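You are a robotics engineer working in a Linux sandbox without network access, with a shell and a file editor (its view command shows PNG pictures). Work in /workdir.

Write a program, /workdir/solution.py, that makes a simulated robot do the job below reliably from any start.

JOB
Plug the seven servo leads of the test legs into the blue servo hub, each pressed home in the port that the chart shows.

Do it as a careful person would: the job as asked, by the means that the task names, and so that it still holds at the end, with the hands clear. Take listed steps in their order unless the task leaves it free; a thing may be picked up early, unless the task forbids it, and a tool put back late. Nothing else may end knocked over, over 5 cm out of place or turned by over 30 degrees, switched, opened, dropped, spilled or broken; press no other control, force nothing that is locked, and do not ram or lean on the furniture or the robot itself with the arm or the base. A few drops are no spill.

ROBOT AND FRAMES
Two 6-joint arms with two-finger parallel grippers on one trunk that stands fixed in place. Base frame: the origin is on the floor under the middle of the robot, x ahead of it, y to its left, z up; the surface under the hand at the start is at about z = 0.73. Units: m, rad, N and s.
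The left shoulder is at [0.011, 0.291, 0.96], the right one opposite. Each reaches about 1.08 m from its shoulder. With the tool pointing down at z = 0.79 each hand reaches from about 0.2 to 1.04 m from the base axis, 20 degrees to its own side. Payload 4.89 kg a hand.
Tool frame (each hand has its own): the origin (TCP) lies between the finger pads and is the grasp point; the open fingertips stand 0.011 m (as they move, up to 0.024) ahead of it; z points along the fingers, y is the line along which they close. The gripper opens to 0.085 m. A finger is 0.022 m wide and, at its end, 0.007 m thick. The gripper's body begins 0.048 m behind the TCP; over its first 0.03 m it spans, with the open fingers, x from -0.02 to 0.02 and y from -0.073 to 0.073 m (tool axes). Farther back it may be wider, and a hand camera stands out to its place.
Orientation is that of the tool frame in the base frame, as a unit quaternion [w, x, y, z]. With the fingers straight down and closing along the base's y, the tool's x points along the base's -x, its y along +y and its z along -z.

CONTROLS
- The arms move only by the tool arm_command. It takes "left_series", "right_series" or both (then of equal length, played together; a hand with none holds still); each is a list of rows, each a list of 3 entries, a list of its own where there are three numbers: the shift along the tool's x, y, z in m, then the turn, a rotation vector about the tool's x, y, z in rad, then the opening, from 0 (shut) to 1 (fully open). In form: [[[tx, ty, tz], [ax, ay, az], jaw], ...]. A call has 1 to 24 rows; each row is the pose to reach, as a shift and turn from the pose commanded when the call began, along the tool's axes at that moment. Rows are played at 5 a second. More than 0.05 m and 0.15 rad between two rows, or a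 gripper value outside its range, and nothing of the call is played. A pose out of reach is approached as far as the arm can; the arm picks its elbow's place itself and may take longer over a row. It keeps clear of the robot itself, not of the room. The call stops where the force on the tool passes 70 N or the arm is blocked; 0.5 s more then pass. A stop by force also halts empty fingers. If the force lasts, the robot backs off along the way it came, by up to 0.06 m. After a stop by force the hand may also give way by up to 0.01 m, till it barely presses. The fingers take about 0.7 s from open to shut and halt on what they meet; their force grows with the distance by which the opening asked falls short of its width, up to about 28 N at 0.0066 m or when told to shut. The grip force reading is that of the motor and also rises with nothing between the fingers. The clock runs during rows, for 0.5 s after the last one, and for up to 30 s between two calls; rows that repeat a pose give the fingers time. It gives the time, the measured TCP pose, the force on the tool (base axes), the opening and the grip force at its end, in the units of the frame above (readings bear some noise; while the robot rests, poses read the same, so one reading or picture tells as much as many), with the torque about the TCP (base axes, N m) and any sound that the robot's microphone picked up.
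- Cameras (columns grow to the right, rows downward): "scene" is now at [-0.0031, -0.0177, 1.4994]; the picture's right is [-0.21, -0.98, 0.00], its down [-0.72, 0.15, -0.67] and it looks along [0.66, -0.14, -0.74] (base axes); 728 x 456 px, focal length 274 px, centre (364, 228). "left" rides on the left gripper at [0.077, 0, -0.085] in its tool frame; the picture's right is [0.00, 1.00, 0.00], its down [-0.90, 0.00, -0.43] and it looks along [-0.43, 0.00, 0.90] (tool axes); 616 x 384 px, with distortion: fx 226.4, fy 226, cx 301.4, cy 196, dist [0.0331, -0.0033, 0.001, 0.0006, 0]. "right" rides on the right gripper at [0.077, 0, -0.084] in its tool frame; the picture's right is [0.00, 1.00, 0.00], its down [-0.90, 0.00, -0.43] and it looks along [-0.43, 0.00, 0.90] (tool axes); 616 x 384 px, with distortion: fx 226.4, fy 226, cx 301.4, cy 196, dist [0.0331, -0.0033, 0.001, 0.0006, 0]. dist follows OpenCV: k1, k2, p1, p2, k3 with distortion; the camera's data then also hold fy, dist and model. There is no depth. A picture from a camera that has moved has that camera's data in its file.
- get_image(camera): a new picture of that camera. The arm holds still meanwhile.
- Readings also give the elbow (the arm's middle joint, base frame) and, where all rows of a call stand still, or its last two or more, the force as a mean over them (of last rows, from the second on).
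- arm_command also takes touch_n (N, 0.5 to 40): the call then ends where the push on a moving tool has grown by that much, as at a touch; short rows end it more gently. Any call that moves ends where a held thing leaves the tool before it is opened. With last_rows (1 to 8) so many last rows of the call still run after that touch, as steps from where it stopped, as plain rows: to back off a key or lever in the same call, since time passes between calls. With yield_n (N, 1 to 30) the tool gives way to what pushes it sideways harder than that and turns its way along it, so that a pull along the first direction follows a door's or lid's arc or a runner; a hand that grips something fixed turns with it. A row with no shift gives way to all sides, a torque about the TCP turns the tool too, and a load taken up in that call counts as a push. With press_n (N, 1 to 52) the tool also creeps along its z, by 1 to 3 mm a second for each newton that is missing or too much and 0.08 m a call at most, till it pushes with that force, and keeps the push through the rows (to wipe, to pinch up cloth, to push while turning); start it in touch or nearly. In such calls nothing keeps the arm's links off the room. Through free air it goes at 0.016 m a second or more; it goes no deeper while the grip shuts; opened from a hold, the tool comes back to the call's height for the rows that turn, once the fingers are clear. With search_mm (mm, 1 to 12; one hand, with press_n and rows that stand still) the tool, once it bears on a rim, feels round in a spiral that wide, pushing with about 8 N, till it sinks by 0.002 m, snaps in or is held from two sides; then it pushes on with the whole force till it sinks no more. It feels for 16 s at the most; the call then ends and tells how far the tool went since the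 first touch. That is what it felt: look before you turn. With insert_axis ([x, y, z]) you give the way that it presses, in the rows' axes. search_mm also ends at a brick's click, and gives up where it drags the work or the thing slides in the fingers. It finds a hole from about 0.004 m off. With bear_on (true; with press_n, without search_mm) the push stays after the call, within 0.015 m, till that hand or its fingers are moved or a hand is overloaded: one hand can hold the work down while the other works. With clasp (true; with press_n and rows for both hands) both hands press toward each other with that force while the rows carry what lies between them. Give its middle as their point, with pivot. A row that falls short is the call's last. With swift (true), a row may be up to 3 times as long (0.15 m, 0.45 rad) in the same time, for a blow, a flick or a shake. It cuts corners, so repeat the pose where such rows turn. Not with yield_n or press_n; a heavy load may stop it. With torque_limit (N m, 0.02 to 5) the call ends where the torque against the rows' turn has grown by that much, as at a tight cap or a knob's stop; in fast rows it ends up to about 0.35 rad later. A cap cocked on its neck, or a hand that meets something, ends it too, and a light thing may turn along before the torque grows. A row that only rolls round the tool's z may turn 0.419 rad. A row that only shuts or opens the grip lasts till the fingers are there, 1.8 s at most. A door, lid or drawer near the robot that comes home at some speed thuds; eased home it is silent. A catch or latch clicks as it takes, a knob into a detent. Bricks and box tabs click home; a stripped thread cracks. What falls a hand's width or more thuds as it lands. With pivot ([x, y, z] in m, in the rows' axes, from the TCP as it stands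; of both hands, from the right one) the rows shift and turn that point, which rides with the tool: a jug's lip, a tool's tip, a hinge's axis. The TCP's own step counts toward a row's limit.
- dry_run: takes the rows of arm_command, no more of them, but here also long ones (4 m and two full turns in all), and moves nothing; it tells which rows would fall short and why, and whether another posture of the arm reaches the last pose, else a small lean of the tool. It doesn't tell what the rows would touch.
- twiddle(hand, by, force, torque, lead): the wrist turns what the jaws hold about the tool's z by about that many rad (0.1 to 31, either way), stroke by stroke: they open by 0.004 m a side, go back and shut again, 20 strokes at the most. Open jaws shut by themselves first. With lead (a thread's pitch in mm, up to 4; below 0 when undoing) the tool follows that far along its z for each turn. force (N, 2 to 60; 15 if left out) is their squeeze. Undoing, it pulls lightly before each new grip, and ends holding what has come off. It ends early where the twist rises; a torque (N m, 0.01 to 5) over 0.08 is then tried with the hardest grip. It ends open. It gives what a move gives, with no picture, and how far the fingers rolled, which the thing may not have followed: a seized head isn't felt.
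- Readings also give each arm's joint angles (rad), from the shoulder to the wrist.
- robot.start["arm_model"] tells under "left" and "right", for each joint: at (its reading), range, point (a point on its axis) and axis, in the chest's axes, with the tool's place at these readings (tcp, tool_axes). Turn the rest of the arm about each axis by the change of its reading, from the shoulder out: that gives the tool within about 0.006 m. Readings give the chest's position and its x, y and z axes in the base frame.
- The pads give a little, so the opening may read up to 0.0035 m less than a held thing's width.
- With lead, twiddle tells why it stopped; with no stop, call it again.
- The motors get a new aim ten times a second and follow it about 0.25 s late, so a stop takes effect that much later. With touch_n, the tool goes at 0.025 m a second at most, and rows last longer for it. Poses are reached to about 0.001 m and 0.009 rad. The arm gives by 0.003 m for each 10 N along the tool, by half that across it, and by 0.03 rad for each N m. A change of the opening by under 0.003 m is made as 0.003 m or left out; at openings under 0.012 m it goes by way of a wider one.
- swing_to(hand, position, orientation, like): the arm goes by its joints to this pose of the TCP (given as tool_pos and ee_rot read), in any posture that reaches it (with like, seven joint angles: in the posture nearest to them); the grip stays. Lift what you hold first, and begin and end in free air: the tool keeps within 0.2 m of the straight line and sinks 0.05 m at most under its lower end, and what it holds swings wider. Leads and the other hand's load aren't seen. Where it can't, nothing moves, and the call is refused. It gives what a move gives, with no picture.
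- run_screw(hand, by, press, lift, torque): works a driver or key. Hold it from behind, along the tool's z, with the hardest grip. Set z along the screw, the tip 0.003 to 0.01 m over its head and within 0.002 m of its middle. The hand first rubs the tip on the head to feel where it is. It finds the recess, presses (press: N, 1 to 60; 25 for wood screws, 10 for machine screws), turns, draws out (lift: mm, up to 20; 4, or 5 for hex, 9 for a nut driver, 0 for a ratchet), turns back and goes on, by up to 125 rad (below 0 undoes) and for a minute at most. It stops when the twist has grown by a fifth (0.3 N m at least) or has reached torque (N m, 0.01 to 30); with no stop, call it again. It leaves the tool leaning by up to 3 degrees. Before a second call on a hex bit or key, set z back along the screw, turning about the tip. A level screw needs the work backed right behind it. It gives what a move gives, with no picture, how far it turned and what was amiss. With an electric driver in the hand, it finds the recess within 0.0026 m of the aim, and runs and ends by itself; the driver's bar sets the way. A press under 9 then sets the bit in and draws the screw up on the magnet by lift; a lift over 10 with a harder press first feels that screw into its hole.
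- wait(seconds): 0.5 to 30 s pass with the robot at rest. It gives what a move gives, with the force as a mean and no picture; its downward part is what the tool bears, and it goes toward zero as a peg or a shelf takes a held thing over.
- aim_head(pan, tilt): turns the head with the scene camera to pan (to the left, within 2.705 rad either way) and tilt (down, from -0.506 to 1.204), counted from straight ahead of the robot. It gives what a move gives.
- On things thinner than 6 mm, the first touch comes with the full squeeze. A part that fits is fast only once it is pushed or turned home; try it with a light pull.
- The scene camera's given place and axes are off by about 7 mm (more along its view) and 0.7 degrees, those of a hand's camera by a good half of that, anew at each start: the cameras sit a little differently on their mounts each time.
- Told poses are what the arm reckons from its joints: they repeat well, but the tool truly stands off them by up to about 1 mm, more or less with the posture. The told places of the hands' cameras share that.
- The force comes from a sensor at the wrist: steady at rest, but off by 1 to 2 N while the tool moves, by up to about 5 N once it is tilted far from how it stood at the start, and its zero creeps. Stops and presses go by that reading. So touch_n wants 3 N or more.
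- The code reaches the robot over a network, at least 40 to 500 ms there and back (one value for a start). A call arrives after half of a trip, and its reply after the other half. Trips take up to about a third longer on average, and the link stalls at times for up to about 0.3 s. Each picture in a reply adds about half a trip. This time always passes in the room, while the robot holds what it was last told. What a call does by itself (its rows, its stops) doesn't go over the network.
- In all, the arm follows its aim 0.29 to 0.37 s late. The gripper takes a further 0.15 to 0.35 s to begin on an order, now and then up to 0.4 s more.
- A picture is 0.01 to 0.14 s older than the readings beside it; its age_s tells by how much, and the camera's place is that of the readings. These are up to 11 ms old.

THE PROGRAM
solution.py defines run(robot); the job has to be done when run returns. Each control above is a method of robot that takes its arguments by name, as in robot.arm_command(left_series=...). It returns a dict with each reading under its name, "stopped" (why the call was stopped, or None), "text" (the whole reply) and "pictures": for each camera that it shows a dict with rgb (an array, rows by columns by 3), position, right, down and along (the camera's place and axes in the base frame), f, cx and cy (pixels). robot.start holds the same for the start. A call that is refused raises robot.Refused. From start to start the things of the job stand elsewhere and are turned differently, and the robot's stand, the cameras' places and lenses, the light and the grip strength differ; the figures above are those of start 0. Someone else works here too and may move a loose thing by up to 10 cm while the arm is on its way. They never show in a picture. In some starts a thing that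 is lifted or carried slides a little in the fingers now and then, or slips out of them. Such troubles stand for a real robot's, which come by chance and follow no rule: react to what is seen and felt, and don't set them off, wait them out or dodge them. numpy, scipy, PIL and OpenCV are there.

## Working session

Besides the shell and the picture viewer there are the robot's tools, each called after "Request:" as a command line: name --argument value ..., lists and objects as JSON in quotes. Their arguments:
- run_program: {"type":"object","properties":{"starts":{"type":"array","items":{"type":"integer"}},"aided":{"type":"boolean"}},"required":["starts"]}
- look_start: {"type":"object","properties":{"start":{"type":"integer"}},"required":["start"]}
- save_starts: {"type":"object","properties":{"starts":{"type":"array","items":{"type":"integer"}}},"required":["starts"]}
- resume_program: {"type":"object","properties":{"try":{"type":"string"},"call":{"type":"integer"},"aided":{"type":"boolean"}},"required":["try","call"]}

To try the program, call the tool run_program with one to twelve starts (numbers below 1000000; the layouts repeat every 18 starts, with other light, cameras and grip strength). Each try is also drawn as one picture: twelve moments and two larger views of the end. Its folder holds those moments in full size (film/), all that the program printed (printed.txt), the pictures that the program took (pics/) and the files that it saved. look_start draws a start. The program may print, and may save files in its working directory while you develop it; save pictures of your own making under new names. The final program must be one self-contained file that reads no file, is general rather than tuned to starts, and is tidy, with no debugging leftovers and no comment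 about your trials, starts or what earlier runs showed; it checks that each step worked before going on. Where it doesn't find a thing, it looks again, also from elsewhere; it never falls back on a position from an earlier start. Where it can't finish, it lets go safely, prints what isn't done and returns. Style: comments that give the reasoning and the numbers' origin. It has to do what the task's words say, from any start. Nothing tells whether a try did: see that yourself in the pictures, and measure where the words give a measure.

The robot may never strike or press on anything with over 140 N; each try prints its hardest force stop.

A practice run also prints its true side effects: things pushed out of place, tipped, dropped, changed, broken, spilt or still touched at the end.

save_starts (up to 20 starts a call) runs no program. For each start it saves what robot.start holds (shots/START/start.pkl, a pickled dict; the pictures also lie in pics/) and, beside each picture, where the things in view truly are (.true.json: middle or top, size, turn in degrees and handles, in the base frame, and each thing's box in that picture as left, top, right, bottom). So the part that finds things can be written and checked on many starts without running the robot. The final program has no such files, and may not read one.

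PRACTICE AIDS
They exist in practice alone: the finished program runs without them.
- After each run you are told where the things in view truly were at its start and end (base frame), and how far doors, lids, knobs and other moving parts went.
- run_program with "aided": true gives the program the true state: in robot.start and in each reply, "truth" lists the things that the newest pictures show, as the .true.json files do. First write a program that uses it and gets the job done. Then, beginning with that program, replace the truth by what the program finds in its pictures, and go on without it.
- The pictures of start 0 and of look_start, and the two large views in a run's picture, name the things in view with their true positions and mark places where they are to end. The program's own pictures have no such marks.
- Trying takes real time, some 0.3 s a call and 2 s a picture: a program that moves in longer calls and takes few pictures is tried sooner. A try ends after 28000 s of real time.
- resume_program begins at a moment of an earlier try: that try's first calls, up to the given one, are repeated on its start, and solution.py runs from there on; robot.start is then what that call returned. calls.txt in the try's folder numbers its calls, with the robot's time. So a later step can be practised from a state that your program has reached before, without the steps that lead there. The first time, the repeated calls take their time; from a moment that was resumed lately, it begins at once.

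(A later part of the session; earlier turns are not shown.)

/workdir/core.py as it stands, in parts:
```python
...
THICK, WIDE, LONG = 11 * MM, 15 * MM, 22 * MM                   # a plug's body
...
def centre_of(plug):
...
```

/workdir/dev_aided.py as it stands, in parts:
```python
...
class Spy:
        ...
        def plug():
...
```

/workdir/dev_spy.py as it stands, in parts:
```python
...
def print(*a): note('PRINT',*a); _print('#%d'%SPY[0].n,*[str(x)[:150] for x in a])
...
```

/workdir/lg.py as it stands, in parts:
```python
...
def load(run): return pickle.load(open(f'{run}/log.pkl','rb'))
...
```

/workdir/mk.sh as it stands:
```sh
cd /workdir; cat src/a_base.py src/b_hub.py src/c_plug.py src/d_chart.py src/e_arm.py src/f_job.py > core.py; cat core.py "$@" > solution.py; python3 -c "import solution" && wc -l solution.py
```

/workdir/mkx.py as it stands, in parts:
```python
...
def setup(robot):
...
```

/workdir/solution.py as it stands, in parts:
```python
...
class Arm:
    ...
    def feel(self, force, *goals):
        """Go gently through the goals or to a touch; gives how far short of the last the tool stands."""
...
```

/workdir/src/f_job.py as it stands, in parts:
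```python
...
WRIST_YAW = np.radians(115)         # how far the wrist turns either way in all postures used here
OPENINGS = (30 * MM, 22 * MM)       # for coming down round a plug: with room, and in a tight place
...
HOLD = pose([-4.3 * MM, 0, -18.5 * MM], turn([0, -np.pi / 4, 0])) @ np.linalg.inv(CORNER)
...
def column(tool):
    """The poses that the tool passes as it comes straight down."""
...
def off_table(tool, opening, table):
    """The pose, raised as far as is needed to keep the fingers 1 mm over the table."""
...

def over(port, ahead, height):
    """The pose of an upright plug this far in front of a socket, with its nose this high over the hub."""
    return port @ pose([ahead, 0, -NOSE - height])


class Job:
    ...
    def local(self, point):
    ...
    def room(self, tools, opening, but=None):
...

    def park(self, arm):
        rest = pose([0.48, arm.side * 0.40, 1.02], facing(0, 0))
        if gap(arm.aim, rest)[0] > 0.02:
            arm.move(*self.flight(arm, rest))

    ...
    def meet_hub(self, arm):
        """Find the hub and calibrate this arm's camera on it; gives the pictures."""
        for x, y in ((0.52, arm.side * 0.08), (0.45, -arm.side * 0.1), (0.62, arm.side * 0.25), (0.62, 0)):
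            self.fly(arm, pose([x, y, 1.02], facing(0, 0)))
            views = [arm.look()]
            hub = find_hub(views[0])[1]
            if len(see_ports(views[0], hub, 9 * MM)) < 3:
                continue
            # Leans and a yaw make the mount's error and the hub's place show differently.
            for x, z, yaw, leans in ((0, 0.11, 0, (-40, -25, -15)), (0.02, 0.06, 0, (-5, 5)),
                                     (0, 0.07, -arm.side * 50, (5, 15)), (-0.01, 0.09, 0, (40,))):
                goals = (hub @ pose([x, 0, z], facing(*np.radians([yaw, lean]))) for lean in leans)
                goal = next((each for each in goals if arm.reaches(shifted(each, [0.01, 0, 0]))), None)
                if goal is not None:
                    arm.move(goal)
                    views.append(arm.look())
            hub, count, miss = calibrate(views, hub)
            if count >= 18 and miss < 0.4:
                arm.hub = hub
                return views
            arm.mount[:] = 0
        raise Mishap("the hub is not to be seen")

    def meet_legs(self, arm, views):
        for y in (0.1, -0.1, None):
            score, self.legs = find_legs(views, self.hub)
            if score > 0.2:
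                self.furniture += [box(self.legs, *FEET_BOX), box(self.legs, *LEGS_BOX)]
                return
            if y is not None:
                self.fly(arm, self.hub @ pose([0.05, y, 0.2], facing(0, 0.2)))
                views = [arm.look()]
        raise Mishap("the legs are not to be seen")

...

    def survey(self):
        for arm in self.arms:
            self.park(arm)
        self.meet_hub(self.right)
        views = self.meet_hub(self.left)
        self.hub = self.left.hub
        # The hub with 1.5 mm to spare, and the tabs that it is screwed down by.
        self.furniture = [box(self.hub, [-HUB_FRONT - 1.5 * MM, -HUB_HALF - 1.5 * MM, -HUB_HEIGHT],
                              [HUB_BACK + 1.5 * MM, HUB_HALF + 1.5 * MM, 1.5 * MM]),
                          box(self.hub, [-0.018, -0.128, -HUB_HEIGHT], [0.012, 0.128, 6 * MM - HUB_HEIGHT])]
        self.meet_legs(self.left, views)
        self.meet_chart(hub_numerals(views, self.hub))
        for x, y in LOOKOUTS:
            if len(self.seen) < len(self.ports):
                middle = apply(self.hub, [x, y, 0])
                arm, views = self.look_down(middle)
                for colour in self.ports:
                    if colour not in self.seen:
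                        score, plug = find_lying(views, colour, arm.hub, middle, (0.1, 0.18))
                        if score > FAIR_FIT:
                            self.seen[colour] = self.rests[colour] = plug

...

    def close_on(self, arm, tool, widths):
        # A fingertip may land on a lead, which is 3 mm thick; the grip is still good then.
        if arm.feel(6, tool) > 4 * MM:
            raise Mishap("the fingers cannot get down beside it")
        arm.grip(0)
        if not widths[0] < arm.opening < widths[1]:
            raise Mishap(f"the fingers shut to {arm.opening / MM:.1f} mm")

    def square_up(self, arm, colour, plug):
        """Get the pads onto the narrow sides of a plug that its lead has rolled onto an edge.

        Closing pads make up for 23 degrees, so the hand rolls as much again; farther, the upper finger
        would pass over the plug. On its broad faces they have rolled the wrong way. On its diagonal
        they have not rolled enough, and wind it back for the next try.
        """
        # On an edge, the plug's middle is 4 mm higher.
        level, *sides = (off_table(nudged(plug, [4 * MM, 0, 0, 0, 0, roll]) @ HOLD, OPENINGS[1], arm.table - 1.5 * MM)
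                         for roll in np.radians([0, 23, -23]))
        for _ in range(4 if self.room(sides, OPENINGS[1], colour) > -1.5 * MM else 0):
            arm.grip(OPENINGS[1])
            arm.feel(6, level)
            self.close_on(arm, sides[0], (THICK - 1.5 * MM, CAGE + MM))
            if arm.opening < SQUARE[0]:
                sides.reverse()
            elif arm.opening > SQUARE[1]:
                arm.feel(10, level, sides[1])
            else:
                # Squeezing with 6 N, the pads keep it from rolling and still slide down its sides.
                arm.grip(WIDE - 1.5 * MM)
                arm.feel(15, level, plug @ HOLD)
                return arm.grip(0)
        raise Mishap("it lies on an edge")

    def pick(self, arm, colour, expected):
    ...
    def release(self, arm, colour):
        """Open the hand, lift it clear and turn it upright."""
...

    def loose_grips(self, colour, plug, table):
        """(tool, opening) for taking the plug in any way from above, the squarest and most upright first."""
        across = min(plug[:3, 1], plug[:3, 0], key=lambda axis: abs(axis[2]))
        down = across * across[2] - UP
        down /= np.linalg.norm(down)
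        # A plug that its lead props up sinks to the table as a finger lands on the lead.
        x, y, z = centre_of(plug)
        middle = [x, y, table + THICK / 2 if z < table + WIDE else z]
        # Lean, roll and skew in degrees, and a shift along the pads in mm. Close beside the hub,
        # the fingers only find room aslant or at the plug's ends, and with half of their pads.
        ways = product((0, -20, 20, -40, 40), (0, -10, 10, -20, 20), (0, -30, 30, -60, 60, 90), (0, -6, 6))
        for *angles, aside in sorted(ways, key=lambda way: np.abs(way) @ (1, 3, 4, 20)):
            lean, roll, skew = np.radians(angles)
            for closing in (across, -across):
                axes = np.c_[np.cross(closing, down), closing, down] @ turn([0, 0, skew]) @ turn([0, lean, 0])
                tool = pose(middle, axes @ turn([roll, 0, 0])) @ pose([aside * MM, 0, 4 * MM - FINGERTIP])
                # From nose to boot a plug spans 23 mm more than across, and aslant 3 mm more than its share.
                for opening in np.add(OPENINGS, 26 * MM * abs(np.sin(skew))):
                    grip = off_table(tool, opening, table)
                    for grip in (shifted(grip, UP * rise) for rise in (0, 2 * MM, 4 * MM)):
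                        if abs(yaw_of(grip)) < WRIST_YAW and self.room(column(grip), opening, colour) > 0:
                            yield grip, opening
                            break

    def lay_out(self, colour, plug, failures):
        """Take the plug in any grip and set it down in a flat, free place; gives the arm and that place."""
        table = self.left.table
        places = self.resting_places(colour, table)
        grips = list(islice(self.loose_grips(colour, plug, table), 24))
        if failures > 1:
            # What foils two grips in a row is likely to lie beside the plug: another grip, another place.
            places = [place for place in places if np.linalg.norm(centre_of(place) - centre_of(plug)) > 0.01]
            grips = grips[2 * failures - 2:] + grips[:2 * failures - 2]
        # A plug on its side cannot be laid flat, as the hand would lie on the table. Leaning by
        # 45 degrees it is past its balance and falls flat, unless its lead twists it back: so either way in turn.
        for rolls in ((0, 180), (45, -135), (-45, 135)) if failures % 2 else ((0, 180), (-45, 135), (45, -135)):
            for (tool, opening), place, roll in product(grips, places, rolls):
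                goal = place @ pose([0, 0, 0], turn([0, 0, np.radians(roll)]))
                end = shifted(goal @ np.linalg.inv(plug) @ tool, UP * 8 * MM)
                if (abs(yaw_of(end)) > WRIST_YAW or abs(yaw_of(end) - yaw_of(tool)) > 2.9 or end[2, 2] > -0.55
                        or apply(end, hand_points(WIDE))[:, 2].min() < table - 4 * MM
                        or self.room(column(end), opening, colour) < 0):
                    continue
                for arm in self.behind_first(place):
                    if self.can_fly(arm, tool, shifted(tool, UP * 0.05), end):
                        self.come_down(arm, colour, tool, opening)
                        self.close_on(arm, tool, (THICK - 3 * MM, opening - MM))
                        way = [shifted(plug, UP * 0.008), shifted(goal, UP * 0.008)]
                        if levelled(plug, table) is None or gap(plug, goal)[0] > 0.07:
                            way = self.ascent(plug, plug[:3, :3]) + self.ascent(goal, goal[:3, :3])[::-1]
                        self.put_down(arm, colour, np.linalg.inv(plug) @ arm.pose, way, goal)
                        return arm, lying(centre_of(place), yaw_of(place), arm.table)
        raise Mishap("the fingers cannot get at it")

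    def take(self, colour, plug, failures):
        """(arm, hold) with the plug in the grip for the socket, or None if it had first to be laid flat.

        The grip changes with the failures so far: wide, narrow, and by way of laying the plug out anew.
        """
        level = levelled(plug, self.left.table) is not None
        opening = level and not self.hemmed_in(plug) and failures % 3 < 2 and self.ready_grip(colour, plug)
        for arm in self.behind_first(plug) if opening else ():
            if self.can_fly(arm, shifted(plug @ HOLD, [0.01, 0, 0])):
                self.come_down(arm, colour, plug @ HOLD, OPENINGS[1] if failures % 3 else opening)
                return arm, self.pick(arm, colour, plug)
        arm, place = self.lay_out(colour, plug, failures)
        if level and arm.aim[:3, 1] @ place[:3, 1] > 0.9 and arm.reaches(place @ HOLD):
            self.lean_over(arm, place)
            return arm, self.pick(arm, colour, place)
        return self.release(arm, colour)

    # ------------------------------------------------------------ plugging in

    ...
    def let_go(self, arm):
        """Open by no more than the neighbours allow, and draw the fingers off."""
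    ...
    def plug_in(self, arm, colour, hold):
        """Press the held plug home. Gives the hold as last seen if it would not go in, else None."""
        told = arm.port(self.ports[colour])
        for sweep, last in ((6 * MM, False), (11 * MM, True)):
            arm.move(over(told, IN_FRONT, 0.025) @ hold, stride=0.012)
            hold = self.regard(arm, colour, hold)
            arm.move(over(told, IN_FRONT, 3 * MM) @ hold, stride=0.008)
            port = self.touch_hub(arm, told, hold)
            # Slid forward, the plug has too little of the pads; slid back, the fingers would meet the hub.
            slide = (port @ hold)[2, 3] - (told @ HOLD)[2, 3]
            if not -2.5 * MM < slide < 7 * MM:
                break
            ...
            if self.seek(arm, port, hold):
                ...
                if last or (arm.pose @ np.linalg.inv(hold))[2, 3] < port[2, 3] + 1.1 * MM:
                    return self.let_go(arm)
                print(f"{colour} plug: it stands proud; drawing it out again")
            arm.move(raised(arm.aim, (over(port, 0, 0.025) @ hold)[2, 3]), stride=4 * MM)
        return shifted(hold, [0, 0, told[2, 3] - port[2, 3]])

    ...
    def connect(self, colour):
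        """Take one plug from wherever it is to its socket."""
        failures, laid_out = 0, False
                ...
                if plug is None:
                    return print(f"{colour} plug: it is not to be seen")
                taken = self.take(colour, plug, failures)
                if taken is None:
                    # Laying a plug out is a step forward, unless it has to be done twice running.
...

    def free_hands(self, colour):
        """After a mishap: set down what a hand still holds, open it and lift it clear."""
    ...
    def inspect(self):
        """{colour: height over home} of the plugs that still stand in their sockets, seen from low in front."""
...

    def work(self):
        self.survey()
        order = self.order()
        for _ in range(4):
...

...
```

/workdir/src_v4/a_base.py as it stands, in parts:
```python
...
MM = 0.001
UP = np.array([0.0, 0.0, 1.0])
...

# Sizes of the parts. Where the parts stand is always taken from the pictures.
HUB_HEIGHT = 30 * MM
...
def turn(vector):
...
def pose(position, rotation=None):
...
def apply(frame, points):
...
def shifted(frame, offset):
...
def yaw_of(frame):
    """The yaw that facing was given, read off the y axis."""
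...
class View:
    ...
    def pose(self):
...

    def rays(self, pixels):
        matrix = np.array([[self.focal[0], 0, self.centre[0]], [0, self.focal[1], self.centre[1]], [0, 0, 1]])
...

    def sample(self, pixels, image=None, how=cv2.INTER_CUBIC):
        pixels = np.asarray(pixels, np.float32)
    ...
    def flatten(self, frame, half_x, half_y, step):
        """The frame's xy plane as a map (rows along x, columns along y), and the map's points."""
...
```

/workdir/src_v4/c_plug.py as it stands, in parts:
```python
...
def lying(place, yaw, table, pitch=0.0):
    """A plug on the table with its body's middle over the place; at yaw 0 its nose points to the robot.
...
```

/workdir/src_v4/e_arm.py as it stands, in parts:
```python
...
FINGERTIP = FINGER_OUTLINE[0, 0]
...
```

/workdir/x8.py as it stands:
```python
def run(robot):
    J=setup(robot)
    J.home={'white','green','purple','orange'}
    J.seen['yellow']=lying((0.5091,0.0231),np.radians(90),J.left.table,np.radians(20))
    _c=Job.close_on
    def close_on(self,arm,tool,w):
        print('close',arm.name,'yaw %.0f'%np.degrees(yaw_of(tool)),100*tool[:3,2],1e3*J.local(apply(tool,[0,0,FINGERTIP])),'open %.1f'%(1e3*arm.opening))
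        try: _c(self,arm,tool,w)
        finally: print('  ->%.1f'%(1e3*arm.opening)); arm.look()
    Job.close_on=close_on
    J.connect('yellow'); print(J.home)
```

```bash
cd /workdir && python3 - <<'E'
p='src/f_job.py'; s=open(p).read()
old=s[s.index('                    grip = off_table(tool, opening, table)\n'):s.index('    def lay_out')]
new='''                    lowest = off_table(tool, opening, table)
                    tips = [[[across_pad * MM, side * opening / 2, FINGERTIP] for across_pad in (-11, 11)] for side in (-1, 1)]
                    for grip in (shifted(lowest, UP * rise) for rise in (0, 2 * MM, 4 * MM)):
                        # Each finger has to get down to within 4 mm of the plug's middle.
                        if (abs(yaw_of(grip)) < WRIST_YAW and apply(grip, tips)[..., 2].min(1).max() < z + 4 * MM
                                and self.room(column(grip), opening, colour) > 0):
                            yield grip, opening
                            break

'''
s=s.replace(old,new)
open(p,'w').write(s)
E
sh mk.sh; cat src_v4/a_base.py src_v4/b_hub.py src_v4/c_plug.py src_v4/d_chart.py src_v4/e_arm.py src_v4/f_job.py > core_old.py; cat > t36.py <<'E'
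import pickle,glob,time,numpy as np,core,core_old
from itertools import islice
np.set_printoptions(precision=2,suppress=True,linewidth=200)
class R: pass
class Go(Exception): pass
def plan(m,run,c,p=None,f=0,home=()):
    M=pickle.load(open(f'{run}/meta.pkl','rb'))
    r=R(); r.start=pickle.load(open('shots/0/start.pkl','rb'))
    J=m.Job(r); J.legs,J.furniture,J.ports,J.seen,J.rests=M['state']; J.hub=J.left.hub=M['left'][0]; J.right.hub=M['right'][0]; J.home=set(home)
    if p is not None: J.seen[c]=m.lying(p[0],np.radians(p[1]),J.left.table,np.radians(p[2]))@m.pose([0,0,0],m.turn([0,0,np.radians(p[3])]))
    if c not in J.seen: return None
    out=[]
    def can_fly(arm,tool,up,end): out.extend([tool,end,1e3*J.local(m.apply(tool,[0,0,m.FINGERTIP]))]); raise Go
    J.can_fly=can_fly
    try: J.lay_out(c,J.seen[c],f)
    except Go: return out
    except m.Mishap as w: return str(w)
for run in sorted(glob.glob('runs/026_start*')+glob.glob('runs/024_start*')):
    for c in ('white','green'):
        a,b=plan(core_old,run,c),plan(core,run,c)
        if a is None: print(run,c,'unseen'); continue
        d=max(abs(a[0]-b[0]).max(),abs(a[1]-b[1]).max())
        if d>1e-9: print(run,c,d,a[0][:3,2],b[0][:3,2])
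for f in range(4):
    t=time.time(); o=plan(core,'runs/032_start19','yellow',((0.5091,0.0231),90,20,15),f,('white','green','purple','orange')); print(o if isinstance(o,str) else (np.degrees(core.yaw_of(o[0])),o[0][:3,2],o[2]),time.time()-t)
E
python3 t36.py
```

```text
1475 solution.py
runs/024_start12 white 0.00018745288992905174 [ 0.  0. -1.] [ 0.  0. -1.]
runs/024_start12 green 0.00018745288992905174 [-0. -0. -1.] [-0. -0. -1.]
runs/024_start18 white 0.0004006686087036915 [ 0.  0. -1.] [ 0.  0. -1.]
runs/024_start18 green 0.0004006686087036915 [-0.  0. -1.] [-0.  0. -1.]
runs/024_start2 green 0.0004999999999999449 [ 0.  0. -1.] [ 0.  0. -1.]
runs/024_start21 green 0.0002299425535104982 [-0.  0. -1.] [-0.  0. -1.]
runs/024_start22 white 0.0004546237382369034 [-0. -0. -1.] [-0. -0. -1.]
runs/024_start22 green 0.0004546237382369034 [ 0. -0. -1.] [ 0. -0. -1.]
runs/024_start24 white 0.00011969460715544056 [ 0. -0. -1.] [ 0. -0. -1.]
runs/024_start24 green 0.00011969460715544056 [ 0.  0. -1.] [ 0.  0. -1.]
runs/024_start26 white 0.0004999999999999449 [ 0. -0. -1.] [ 0. -0. -1.]
runs/024_start26 green 0.0004999999999999449 [ 0.  0. -1.] [ 0.  0. -1.]
runs/024_start27 white 2.150600823702664e-05 [ 0.  0. -1.] [ 0.  0. -1.]
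runs/024_start27 green 2.150600823702664e-05 [ 0.  0. -1.] [ 0.  0. -1.]
runs/024_start29 white 0.0004999999999999449 [-0.  0. -1.] [-0.  0. -1.]
runs/024_start29 green 0.0004999999999999449 [-0.  0. -1.] [-0.  0. -1.]
runs/024_start32 green 0.0001950564226995688 [ 0.  0. -1.] [ 0.  0. -1.]
runs/024_start33 white 0.0004999999999999449 [ 0. -0. -1.] [ 0. -0. -1.]
runs/024_start33 green 0.0004999999999999449 [ 0.  0. -1.] [ 0.  0. -1.]
runs/024_start35 white 0.00024691504989549085 [-0. -0. -1.] [-0. -0. -1.]
runs/024_start35 green 0.00024691504989549085 [-0.  0. -1.] [-0.  0. -1.]
runs/026_start36 white 0.0004094679650008537 [ 0.  0. -1.] [ 0.  0. -1.]
runs/026_start36 green 0.0004094679650008537 [ 0. -0. -1.] [ 0. -0. -1.]
runs/026_start37 white 0.00044300959111931437 [ 0. -0. -1.] [ 0. -0. -1.]
runs/026_start37 green 0.00044300959111931437 [ 0.  0. -1.] [ 0.  0. -1.]
runs/026_start38 green 0.0004999999999999449 [ 0.  0. -1.] [ 0.  0. -1.]
runs/026_start39 green 5.624009292304333e-05 [ 0. -0. -1.] [ 0. -0. -1.]
runs/026_start41 green 0.0002677064220897307 [-0.  0. -1.] [-0.  0. -1.]
runs/026_start42 white 0.0004999999999999449 [ 0. -0. -1.] [ 0. -0. -1.]
runs/026_start42 green 0.0004999999999999449 [ 0.  0. -1.] [ 0.  0. -1.]
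runs/026_start43 green 0.0002614242088279095 [ 0. -0. -1.] [ 0. -0. -1.]
runs/026_start44 white 0.00042657726800865436 [-0.  0. -1.] [-0.  0. -1.]
runs/026_start44 green 0.00042657726800865436 [ 0.  0. -1.] [ 0.  0. -1.]
runs/026_start45 white 0.0004999999999999449 [-0. -0. -1.] [-0. -0. -1.]
runs/026_start45 green 0.0004999999999999449 [ 0.  0. -1.] [ 0.  0. -1.]
runs/026_start46 green 0.0004999999999999449 [ 0.  0. -1.] [ 0.  0. -1.]
runs/026_start47 white 0.00033346560772129497 [ 0. -0. -1.] [ 0. -0. -1.]
runs/026_start47 green 0.00033346560772129497 [-0.  0. -1.] [-0.  0. -1.]
(np.float64(-5.236189386127863), array([ 0.24, -0.02, -0.97]), array([-51.86,  22.41, -26.32])) 2.8437018394470215
(np.float64(-5.236189386127863), array([ 0.24, -0.02, -0.97]), array([-51.86,  22.41, -26.32])) 2.831336259841919
(np.float64(-5.236189386127863), array([ 0.56, -0.05, -0.83]), array([-49.75,  22.21, -22.84])) 2.773479700088501
(np.float64(-2.780590500193894), array([ 0.25,  0.15, -0.96]), array([-51.81,  23.1 , -21.1 ])) 2.7732889652252197
```

```bash
cd /workdir && python3 - <<'E'
p='src/f_job.py'; s=open(p).read()
old=s[s.index('    def loose_grips'):s.index('    def lay_out')]
new='''    def loose_grips(self, colour, plug, table):
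        """Those of the grips from above that have room, if need be with the fingers a little higher."""
        for tool, opening in grips_from_above(plug, table):
            tips = [[[x * MM, side * opening / 2, FINGERTIP] for x in (-11, 11)] for side in (-1, 1)]
            for grip in (shifted(tool, UP * rise) for rise in (0, 2 * MM, 4 * MM)):
                # Each finger has to get down to 4 mm over the plug's middle, which is 1.5 mm under its top.
                deep = apply(grip, tips)[..., 2].min(1).max() < centre_of(plug)[2] + 4 * MM
                if deep and self.room(column(grip), opening, colour) > 0:
                    yield grip, opening
                    break

'''
s=s.replace(old,new)
s=s.replace('''def over(port, ahead, height):''','''def grips_from_above(plug, table):
    """(tool, opening) for the ways to take a plug in any attitude, the squarest and most upright first."""
    across = min(plug[:3, 1], plug[:3, 0], key=lambda axis: abs(axis[2]))
    down = across * across[2] - UP
    down /= np.linalg.norm(down)
    # A plug that its lead props up sinks to the table as a finger lands on the lead.
    x, y, z = centre_of(plug)
    middle = [x, y, table + THICK / 2 if z < table + WIDE else z]
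    # Lean, roll and skew in degrees, and a shift along the pads in mm. Close beside the hub,
    # the fingers only find room aslant or at the plug's ends, and with half of their pads.
    ways = product((0, -20, 20, -40, 40), (0, -10, 10, -20, 20), (0, -30, 30, -60, 60, 90), (0, -6, 6))
    for way, closing in product(sorted(ways, key=lambda way: np.abs(way) @ (1, 3, 4, 20)), (across, -across)):
        lean, roll, skew = np.radians(way[:3])
        axes = np.c_[np.cross(closing, down), closing, down] @ turn([0, 0, skew]) @ turn([0, lean, 0])
        tool = pose(middle, axes @ turn([roll, 0, 0])) @ pose([way[3] * MM, 0, 4 * MM - FINGERTIP])
        if abs(yaw_of(tool)) < WRIST_YAW:
            # The nose reaches 11.5 mm farther from the middle than a side does, and aslant its corner 13.
            for opening in np.add(OPENINGS, 2 * 13 * MM * abs(np.sin(skew))):
                yield off_table(tool, opening, table), opening


def over(port, ahead, height):''')
open(p,'w').write(s)
E
sh mk.sh; python3 t36.py | awk '$3>0.0006 || /^\(/' | tail; python3 mkx.py 032_start19 x8.py; cat > x9.py <<'E'
def run(robot):
    J=setup(robot)
    J.home=set(J.ports)-{'blue'}; J.left.jaw=0; J.right.jaw=1
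    _c=Job.close_on
    def close_on(self,arm,tool,w):
        try: _c(self,arm,tool,w)
        finally: print('  ->%.1f'%(1e3*arm.opening))
    Job.close_on=close_on
    J.free_hands('blue')
    J.connect('blue'); print(J.home); print({c:round(1e3*r,1) for c,r in J.inspect().items()})
E
```

```text
1480 solution.py
(np.float64(-5.236189386127863), array([ 0.24, -0.02, -0.97]), array([-51.86,  22.41, -26.32])) 2.564126491546631
(np.float64(-5.236189386127863), array([ 0.24, -0.02, -0.97]), array([-51.86,  22.41, -26.32])) 2.580322265625
(np.float64(-5.236189386127863), array([ 0.56, -0.05, -0.83]), array([-49.75,  22.21, -22.84])) 2.537383556365967
(np.float64(-2.780590500193894), array([ 0.25,  0.15, -0.96]), array([-51.81,  23.1 , -21.1 ])) 2.5295355319976807
```

Request:
resume_program --try "032_start19" --call 256 --aided true

```text
start 19: the program ran to its end; ended at 670 s after 46 calls; force stops 0; side effects: none; picture: runs/035_start19/film.png
truly, at the start (base frame, m): red lead middle [0.661, 0.186, 0.761]; red plug middle [0.531, 0.322, 0.735], turned 96.0 degrees; yellow lead middle [0.661, 0.155, 0.747]; yellow plug middle [0.549, 0.244, 0.735], turned 86.0 degrees; blue lead middle [0.619, 0.117, 0.735]; blue plug middle [0.491, 0.186, 0.735], turned 96.0 degrees; white lead middle [0.668, -0.034, 0.781]; white plug middle [0.635, 0.003, 0.735], turned -6.0 degrees; green lead middle [0.624, -0.111, 0.735]; green plug middle [0.495, -0.153, 0.735], turned 88.0 degrees; orange lead middle [0.633, -0.147, 0.747]; orange plug middle [0.497, -0.214, 0.735], turned 85.0 degrees; purple lead middle [0.66, -0.173, 0.759]; purple plug middle [0.511, -0.288, 0.735], turned 97.0 degrees; port chart middle [0.79, 0.302, 0.815], turned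 -90.0 degrees; mini servo middle [0.642, -0.46, 0.749], turned -82.0 degrees
truly, at the end (base frame, m): red lead middle [0.66, 0.185, 0.76]; yellow lead middle [0.594, 0.025, 0.789]; yellow plug middle [0.556, -0.056, 0.77], turned 90.0 degrees; blue lead middle [0.619, 0.117, 0.735]; white lead middle [0.63, -0.03, 0.813]; white plug middle [0.556, -0.028, 0.771], turned 88.0 degrees; green lead middle [0.621, -0.033, 0.777]; green plug middle [0.556, 0.029, 0.771], turned 88.0 degrees; orange lead middle [0.637, -0.105, 0.774]; orange plug middle [0.556, -0.084, 0.771], turned 90.0 degrees; purple lead middle [0.651, -0.075, 0.783]; purple plug middle [0.556, 0.0, 0.77], turned 90.0 degrees; mini servo middle [0.526, -0.46, 0.749], turned -99.0 degrees; mini servo middle [0.584, -0.46, 0.749], turned -78.0 degrees; mini servo middle [0.52, -0.535, 0.749], turned -84.0 degrees; mini servo middle [0.578, -0.535, 0.749], turned -87.0 degrees
close left yaw 1 [   0.    0. -100.] [-53.6  22.  -28.5] open 56.1
  ->37.2
close left yaw -7 [-70.2   8.8 -70.7] [-10.4 245.  -21. ] open 30.4
  ->14.7
{'purple', 'white', 'yellow', 'green', 'orange'}
```

```bash
cd /workdir && python3 mkx.py 026_start47 x9.py
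```

```text
(no output)
```

Request:
resume_program --try "026_start47" --call 316

```text
start 47: the program ran to its end; ended at 641 s after 53 calls; force stops 0; side effects: none; picture: runs/036_start47/film.png
truly, at the start (base frame, m): red lead middle [0.686, 0.121, 0.758]; red plug middle [0.557, 0.225, 0.735], turned 86.0 degrees; yellow lead middle [0.621, 0.106, 0.749]; yellow plug middle [0.499, 0.219, 0.735], turned 92.0 degrees; blue lead middle [0.612, 0.068, 0.738]; blue plug middle [0.485, 0.152, 0.735], turned 91.0 degrees; white lead middle [0.668, -0.085, 0.781]; white plug middle [0.631, -0.048, 0.735], turned -3.0 degrees; green lead middle [0.625, -0.157, 0.735]; green plug middle [0.497, -0.188, 0.735], turned 94.0 degrees; orange lead middle [0.674, -0.195, 0.747]; orange plug middle [0.565, -0.252, 0.735], turned 90.0 degrees; purple lead middle [0.679, -0.233, 0.759]; purple plug middle [0.552, -0.37, 0.735], turned 93.0 degrees; port chart middle [0.846, 0.291, 0.815], turned -86.0 degrees; mini servo middle [0.642, -0.51, 0.749], turned -82.0 degrees
truly, at the end (base frame, m): red lead middle [0.656, 0.05, 0.78]; red plug middle [0.556, 0.006, 0.771], turned 90.0 degrees; yellow lead middle [0.613, -0.029, 0.775]; yellow plug middle [0.556, -0.106, 0.77], turned 90.0 degrees; blue lead middle [0.628, 0.036, 0.761]; blue plug middle [0.556, 0.034, 0.77], turned 90.0 degrees; white lead middle [0.629, -0.078, 0.812]; white plug middle [0.556, -0.077, 0.771], turned 89.0 degrees; green lead middle [0.618, -0.087, 0.776]; green plug middle [0.556, -0.023, 0.771], turned 90.0 degrees; orange lead middle [0.64, -0.157, 0.77]; orange plug middle [0.556, -0.135, 0.771], turned 91.0 degrees; purple lead middle [0.64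, -0.127, 0.784]; purple plug middle [0.556, -0.05, 0.77], turned 90.0 degrees; mini servo middle [0.526, -0.51, 0.749], turned -99.0 degrees; mini servo middle [0.584, -0.51, 0.749], turned -78.0 degrees
  ->18.5
  ->15.5
{'white', 'red', 'yellow', 'purple', 'orange', 'green', 'blue'}
{'white': np.float64(-0.1), 'red': np.float64(0.8), 'yellow': np.float64(-0.2), 'purple': np.float64(-0.1), 'orange': np.float64(0.4), 'green': np.float64(0.5), 'blue': np.float64(0.4)}
```

```bash
cd /workdir && cat src/b_hub.py src/d_chart.py; awk 'length>120{print FILENAME": "FNR}' src/*.py; python3 - <<'E'
import ast,re
s=open('core.py').read(); t=ast.parse(s)
names=[n.name for n in ast.walk(t) if isinstance(n,(ast.FunctionDef,ast.ClassDef))]
for n in t.body:
    if isinstance(n,ast.Assign): names+=[x.id for x in ast.walk(n.targets[0]) if isinstance(x,ast.Name)]
print('unused',[n for n in names if len(re.findall(r'\b'+n+r'\b',s))<2])
for f in ast.walk(t):
    if isinstance(f,ast.FunctionDef):
        loads={x.id for x in ast.walk(f) if isinstance(x,ast.Name) and isinstance(x.ctx,ast.Load)}
        st={x.id for x in ast.walk(f) if isinstance(x,ast.Name) and isinstance(x.ctx,ast.Store)}|{a.arg for a in f.args.args}
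        u=st-loads-{'_','self'}
        if u: print(f.name,u)
E
```

```text
# ---------------------------------------------------------------- the hub
# Hub frame: origin in the middle socket's mouth, x away from the numerals, y along the row, z up.

def port_places(hub):
    """The sockets' mouths from left to right."""
    return apply(hub, [[0, (3 - k) * PITCH, 0] for k in range(7)])


def table_of(hub):
    return hub[2, 3] - HUB_HEIGHT


def buried(hub, points):
    """Whether any of the points lies within the hub or under the table."""
    x, y, z = apply(np.linalg.inv(hub), points).T
    return (z < np.where((-HUB_FRONT < x) & (x < HUB_BACK) & (abs(y) < HUB_HALF), 0, -HUB_HEIGHT)).any()


def port_pattern(x, y, step):
    return soft_box(x, y, FRAME[0] / 2, FRAME[1] / 2, step) - soft_box(x, y, HOLE[0] / 2, HOLE[1] / 2, step)


def find_hub(view):
    """(score, pose) of the best match of the hub's top anywhere on the table."""
    step = 2 * MM
    flat, points = view.flatten(pose([0.6, 0, TABLE_Z + HUB_HEIGHT]), 0.4, 0.6, step)
    flat = np.sqrt(np.maximum(grey(flat), 0))
    x, y = grid(HUB_FRONT + 2 * MM, HUB_HALF + 6 * MM, step / 2)
    pattern = 0.6 * (1 - soft_box(x + (HUB_FRONT - HUB_BACK) / 2, y, (HUB_FRONT + HUB_BACK) / 2, HUB_HALF, step))
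    for k in range(-3, 4):
        pattern += port_pattern(x, y - k * PITCH, step)
        pattern += 0.5 * soft_box(x + DIGIT_AHEAD, y - k * PITCH, 9 * MM, 6 * MM, step)
    pattern = cv2.GaussianBlur(pattern.astype(np.float32), (0, 0), 1.5)[::2, ::2]
    middle = (np.array(flat.shape[::-1]) - 1) / 2
    best = (-1.0, None)
    for degrees in np.arange(-30, 30.1, 1.5):
        spin = cv2.getRotationMatrix2D(tuple(middle), -degrees, 1)
        fit = match(cv2.warpAffine(flat, spin, flat.shape[::-1]), pattern, 0.3)
        _, score, _, corner = cv2.minMaxLoc(fit)
        if score > best[0]:
            column, row = np.array(corner) + (np.array(pattern.shape[::-1]) - 1) / 2 - middle
            axes = turn([0, 0, np.radians(degrees)])
            best = (score, pose(points.mean((0, 1)) + axes @ [row * step, column * step, 0], axes))
    return best


def socket_fit(view, mouth, reach, step):
    """How well an empty socket matches at each shift from this mouth, and whether all of that is in view."""
    half_x, half_y = FRAME[0] / 2 + 2.5 * MM, FRAME[1] / 2 + 2.5 * MM
    pattern = port_pattern(*grid(half_x, half_y, step), step).astype(np.float32)
    flat, points = view.flatten(mouth, half_x + reach, half_y + reach, step)
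    return (match(grey(flat), cv2.GaussianBlur(pattern, (0, 0), 0.5 * MM / step), 4),
            view.inside(view.project(points[::20, ::20])).all())


def vacant(views, hub, index):
    """Whether a view shows the socket empty. A pale plug, shaded in the middle, mimics that up to 0.7."""
    mouth = pose(port_places(hub)[index], hub[:3, :3])
    return any(socket_fit(view, mouth, 2 * MM, 0.5 * MM)[0].max() > 0.8 for view in views)


def see_ports(view, hub, reach):
    """{index: pixel} of the empty sockets that show clearly within reach of where they are expected."""
    step, seen = 0.25 * MM, {}
    for index, place in enumerate(port_places(hub)):
        mouth = pose(place, hub[:3, :3])
        fit, in_view = socket_fit(view, mouth, reach, step)
        row, column = np.unravel_index(np.argmax(fit), fit.shape)
        if fit[row, column] > 0.85 and in_view and 0 < row < fit.shape[0] - 1 and 0 < column < fit.shape[1] - 1:
            x = row + vertex(*fit[row - 1:row + 2, column]) - (fit.shape[0] - 1) / 2
            y = column + vertex(*fit[row, column - 1:column + 2]) - (fit.shape[1] - 1) / 2
            seen[index] = view.project(apply(mouth, [x * step, y * step, 0]))
    return seen


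def calibrate(views, hub):
    """Fit the hub's pose and the camera mount's error (in place) to the sockets in these views.

    Gives the hub, the number of sockets used and their typical miss in pixels.
    """
    mount = views[0].mount
    for reach in (9 * MM, 3 * MM, 2 * MM):
        seen = [(view, see_ports(view, hub, reach)) for view in views]
        seen = [(view, list(ports), np.array(list(ports.values()))) for view, ports in seen if ports]
        if not seen:
            return hub, 0, np.inf

        def moved(x):
            return nudged(hub, np.r_[x[:3], 0, 0, x[3]])

        def misses(x):
            places = port_places(moved(x))
            return np.concatenate([(view.project(places[which], nudged(view.told, x[4:])) - pixels).ravel()
                                   for view, which, pixels in seen])

        def cost(x):
            # Weighed as 0.4 px for a socket against the mount's stated 4 mm and 0.5 degrees.
            return np.r_[misses(x) / 0.4, x[4:7] / (4 * MM), x[7:] / 0.01]

        x = least_squares(cost, np.r_[np.zeros(4), mount], loss="soft_l1", x_scale=MM).x
        count, miss = sum(len(which) for _, which, _ in seen), np.median(abs(misses(x)))
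        hub, mount[:] = moved(x), x[4:]
    return hub, count, miss


# ---------------------------------------------------------------- the legs and the chart
# Chart frame: origin in the middle numeral's tile, x up the board, y to the left along the row.

TILE_FACES = loops([[[sx * TILE[0] / 2, k * TILE_PITCH + sy * TILE[1] / 2, 0]
                     for sx, sy in ((1, 1), (-1, 1), (-1, -1), (1, -1))] for k in range(-3, 4)], 3)
PLATE_FACES = block((PLATE[0] / 2, PLATE[1] / 2, 0), (PLATE[0] / 2, PLATE[1] / 2, PLATE[2]), 16)


def find_legs(views, hub):
    """(score, pose) of the wooden plate that the legs stand on, anywhere within a lead's length of the hub."""
    def score(poses, level):
        blur = 4.0 if level < 2 else 1.6
        return np.mean([standout(view, slopes(view, "wood", blur), poses, PLATE_FACES) for view in views], 0)

    starts = [hub @ pose([x, y, -HUB_HEIGHT]) for x in np.arange(0.1, 0.3, 0.01) for y in np.arange(-0.2, 0.2, 0.01)]
    return climb(score, starts, [10 * MM, 10 * MM, 0, 0, 0, 0.3])


def find_chart(view, middle, table):
    """(score, pose) of the row of dark tiles. Any two colour swatches give a guess at it."""
    spots = [spot for colour in COLOURS if colour != "white"
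             for spot in marks([view], colour, middle, (0.25, 0.4), [table + SWATCH_HEIGHT], 2)]
    starts = []
    for first in spots:
        for second in spots:
            x, y, _ = second - first
            if y > max(1.5 * TILE_PITCH, abs(x)):
                axes = turn([0, 0, np.arctan2(-x, y)]) @ turn([0, CHART_LEAN - np.pi / 2, 0])
                starts += [pose(first, axes) @ pose([SWATCH_BELOW, k * TILE_PITCH, 0]) for k in range(-1, 4)]
    if not starts:
        return 0.0, None

    def score(poses, level):
        return -standout(view, slopes(view, None, 2.0 if level < 2 else 0.9), poses, TILE_FACES) / np.sqrt(7)

    return climb(score, starts, [6 * MM, 6 * MM, 15 * MM, 0.08, 0.08, 0.04], 1000, 7)


def hub_numerals(views, hub):
    """The numeral at each socket. The median over the views drops fingers and glare."""
    def glyph(view, place):
        flat = grey(view.flatten(pose(place, hub[:3, :3]) @ pose([-DIGIT_AHEAD, 0, 0]), 10 * MM, 8 * MM, MM / 2)[0])
        return (flat - flat.mean()) / (flat.std() + 5)

    return [np.median([glyph(view, place) for view in views], 0) for place in port_places(hub)]


def read_chart(view, chart, numerals):
    """{colour: socket index}, or None if a column is in doubt.

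    The chart is set in the hub's typeface, so its numerals are matched against the hub's own.
    """
    likeness, offness = [], []
    for k in range(-3, 4):
        tile = chart @ pose([0, k * TILE_PITCH, 0])
        flat = grey(view.flatten(tile, 26 * MM, 21 * MM, NUMERAL_SCALE * MM / 2)[0])
        likeness.append([match(flat, numeral, 2).max() for numeral in numerals])
        swatch = np.median(view.flatten(tile @ pose([-SWATCH_BELOW, 0, 0]), 9 * MM, 6 * MM, 3 * MM)[0], (0, 1))
        offness.append([unlikeness(swatch, colour) for colour in COLOURS])
    sockets, colours = np.argmax(likeness, 1), np.argmin(offness, 1)
    if len(set(sockets)) < 7 or len(set(colours)) < 7 or np.max(likeness, 1).min() < 0.6:
        return None
    return {list(COLOURS)[colour]: int(socket) for colour, socket in zip(colours, sockets)}
unused ['run', 'rays']
```

```bash
cd /workdir && python3 - <<'E'
import re
def edit(p,pairs):
    s=open(p).read()
    for a,b in pairs:
        assert s.count(a)==1,(p,a,s.count(a))
        s=s.replace(a,b)
    open(p,'w').write(s)
s=open('src/a_base.py').read()
rays=s[s.index('    def rays'):s.index('    def sample')]
edit('src/a_base.py',[(rays,''),
("# Sizes of the parts. Where the parts stand is always taken from the pictures.","# The parts' sizes, as measured in the hand cameras' pictures. Where they stand is found anew each time.")])
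edit('src/b_hub.py',[
('''    step = 2 * MM
    flat, points = view.flatten(pose([0.6''','''    # The map spans the arms' reach, 0.2 to 1 m ahead. The pattern is a dark top with pale frames and numerals.
    step = 2 * MM
    flat, points = view.flatten(pose([0.6'''),
('''    mount = views[0].mount
    for reach''','''    mount = views[0].mount
    # The first reach covers the mount's stated error; each fit then allows a closer search.
    for reach''')])
edit('src/f_job.py',[
('''                arm.feel(15, level, plug @ HOLD)
                return arm.grip(0)
''','''                arm.feel(15, level, plug @ HOLD)
                arm.grip(0)
                return
'''),
('''        return self.release(arm, colour)
''','''        self.release(arm, colour)
        return None
'''),
('''                    return self.let_go(arm)
''','''                    self.let_go(arm)
                    return None
'''),
('''                    return print(f"{colour} plug: it is not to be seen")
''','''                    print(f"{colour} plug: it is not to be seen")
                    return
'''),
('''        for x, y in ((0.52, arm.side * 0.08)''','''        # From 0.29 m over the table the camera sees about 0.7 by 0.4 m; these places cover the arms' reach.
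        for x, y in ((0.52, arm.side * 0.08)'''),
('''            if count >= 18 and miss < 0.4:''','''            # Ten unknowns want about twice as many sockets, and a good fit is within half a pixel.
            if count >= 18 and miss < 0.4:'''),
('''            if score > 0.2:
                self.furniture''','''            # Feet, leads and fingers hide much of the plate's outline.
            if score > 0.2:
                self.furniture'''),
('''    def park(self, arm):
''','''    def park(self, arm):
        """Move the hand high and to its own side, out of the other one's way."""
'''),
('''    def survey(self):
''','''    def survey(self):
        """Find hub, legs and chart, and note where the plugs lie."""
'''),
('''    def close_on(self, arm, tool, widths):
''','''    def close_on(self, arm, tool, widths):
        """Feel down to the grip and shut; the opening has to end between these widths."""
'''),
('''    def work(self):
''','''    def work(self):
        """Plug all leads in, then look and mend what is amiss, in four rounds at the most."""
'''),
])
E
sh mk.sh; awk 'length>120{print FILENAME": "FNR}' src/*.py; grep -n "#" solution.py | grep -iE "trial|run |runs|start [0-9]|earlier|tried|debug|seen in|observed" ; sed -n '/def square_up/,/def regard/p' solution.py; cp -r src src_v5; md5sum solution.py
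```

```text
1488 solution.py
    def square_up(self, arm, colour, plug):
        """Get the pads onto the narrow sides of a plug that its lead has rolled onto an edge.

        Closing pads make up for 23 degrees, so the hand rolls as much again; farther, the upper finger
        would pass over the plug. On its broad faces they have rolled the wrong way. On its diagonal
        they have not rolled enough, and wind it back for the next try.
        """
        # On an edge, the plug's middle is 4 mm higher.
        level, *sides = (off_table(nudged(plug, [4 * MM, 0, 0, 0, 0, roll]) @ HOLD, OPENINGS[1], arm.table - 1.5 * MM)
                         for roll in np.radians([0, 23, -23]))
        for _ in range(4 if self.room(sides, OPENINGS[1], colour) > -1.5 * MM else 0):
            arm.grip(OPENINGS[1])
            arm.feel(6, level)
            self.close_on(arm, sides[0], (THICK - 1.5 * MM, CAGE + MM))
            if arm.opening < SQUARE[0]:
                sides.reverse()
            elif arm.opening > SQUARE[1]:
                arm.feel(10, level, sides[1])
            else:
                # Squeezing with 6 N, the pads keep it from rolling and still slide down its sides.
                arm.grip(WIDE - 1.5 * MM)
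                arm.feel(15, level, plug @ HOLD)
                arm.grip(0)
                return
        raise Mishap("it lies on an edge")

    def pick(self, arm, colour, expected):
        """Take the lying plug that the open fingers stand over; gives the tool's pose in the plug's frame."""
        # The plug may have been moved meanwhile, and the palm drags at its lead, mostly backward.
        # So the hand looks and follows until little is left to follow.
        plug = expected
        for _ in range(3):
            score, fit = find_between_fingers(arm.look(), colour, plug, arm.table)
            # White in the hand's shadow shows little more than its boot, a quarter of the score.
            if score < (0.25 if colour == "white" else FAIR_FIT):
                raise Mishap("it is no longer where it was")
            step = (centre_of(fit) - centre_of(plug)) @ plug[:3, 2]
            settled = abs(step) < 3.5 * MM and abs(pitch_of(fit) - pitch_of(plug)) < 0.2
            # Where the hand has no room to follow the plug's turn, the pads turn it back as they shut.
            yaws = [yaw_of(expected)] if self.hemmed_in(expected) else [yaw_of(fit), yaw_of(expected)]
            choices = (lying(centre_of(fit), yaw, arm.table, pitch_of(fit)) for yaw in yaws)
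            plug = next((each for each in choices if self.room(each @ HOLD, arm.opening, colour) > -1.5 * MM), None)
            if plug is None:
                raise Mishap("it has shifted into a tight place")
            self.seen[colour] = plug
            tool = off_table(plug @ HOLD, arm.opening, arm.table)
            arm.move(raised(tool, arm.aim[2, 3]), stride=5 * MM)
            if settled:
                break
        self.close_on(arm, tool, (THICK - 1.5 * MM, CAGE + MM))
        if not SQUARE[0] < arm.opening < SQUARE[1]:
            plug = lying(centre_of(plug), yaw_of(plug), arm.table)
            self.square_up(arm, colour, plug)
        # The pads have turned the plug along them and pushed it to their middle.
        hold = np.linalg.inv(plug) @ arm.pose
        return pose([hold[0, 3], 0, hold[2, 3]], turn([0, rotvec(hold[:3, :3])[1], 0]))

    def regard(self, arm, colour, hold, slides=range(-12, 9, 4)):
3acb7af329d5299e5172eab79af3aa94  solution.py
```

```bash
cd /workdir && md5sum solution.py && wc -l solution.py && python3 -c "import ast;ast.parse(open('solution.py').read());print('ok')" && grep -n "open(\|pickle\|np.load\|imread\|spy\|truth" solution.py | head
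```

```text
3acb7af329d5299e5172eab79af3aa94  solution.py
1488 solution.py
ok
```

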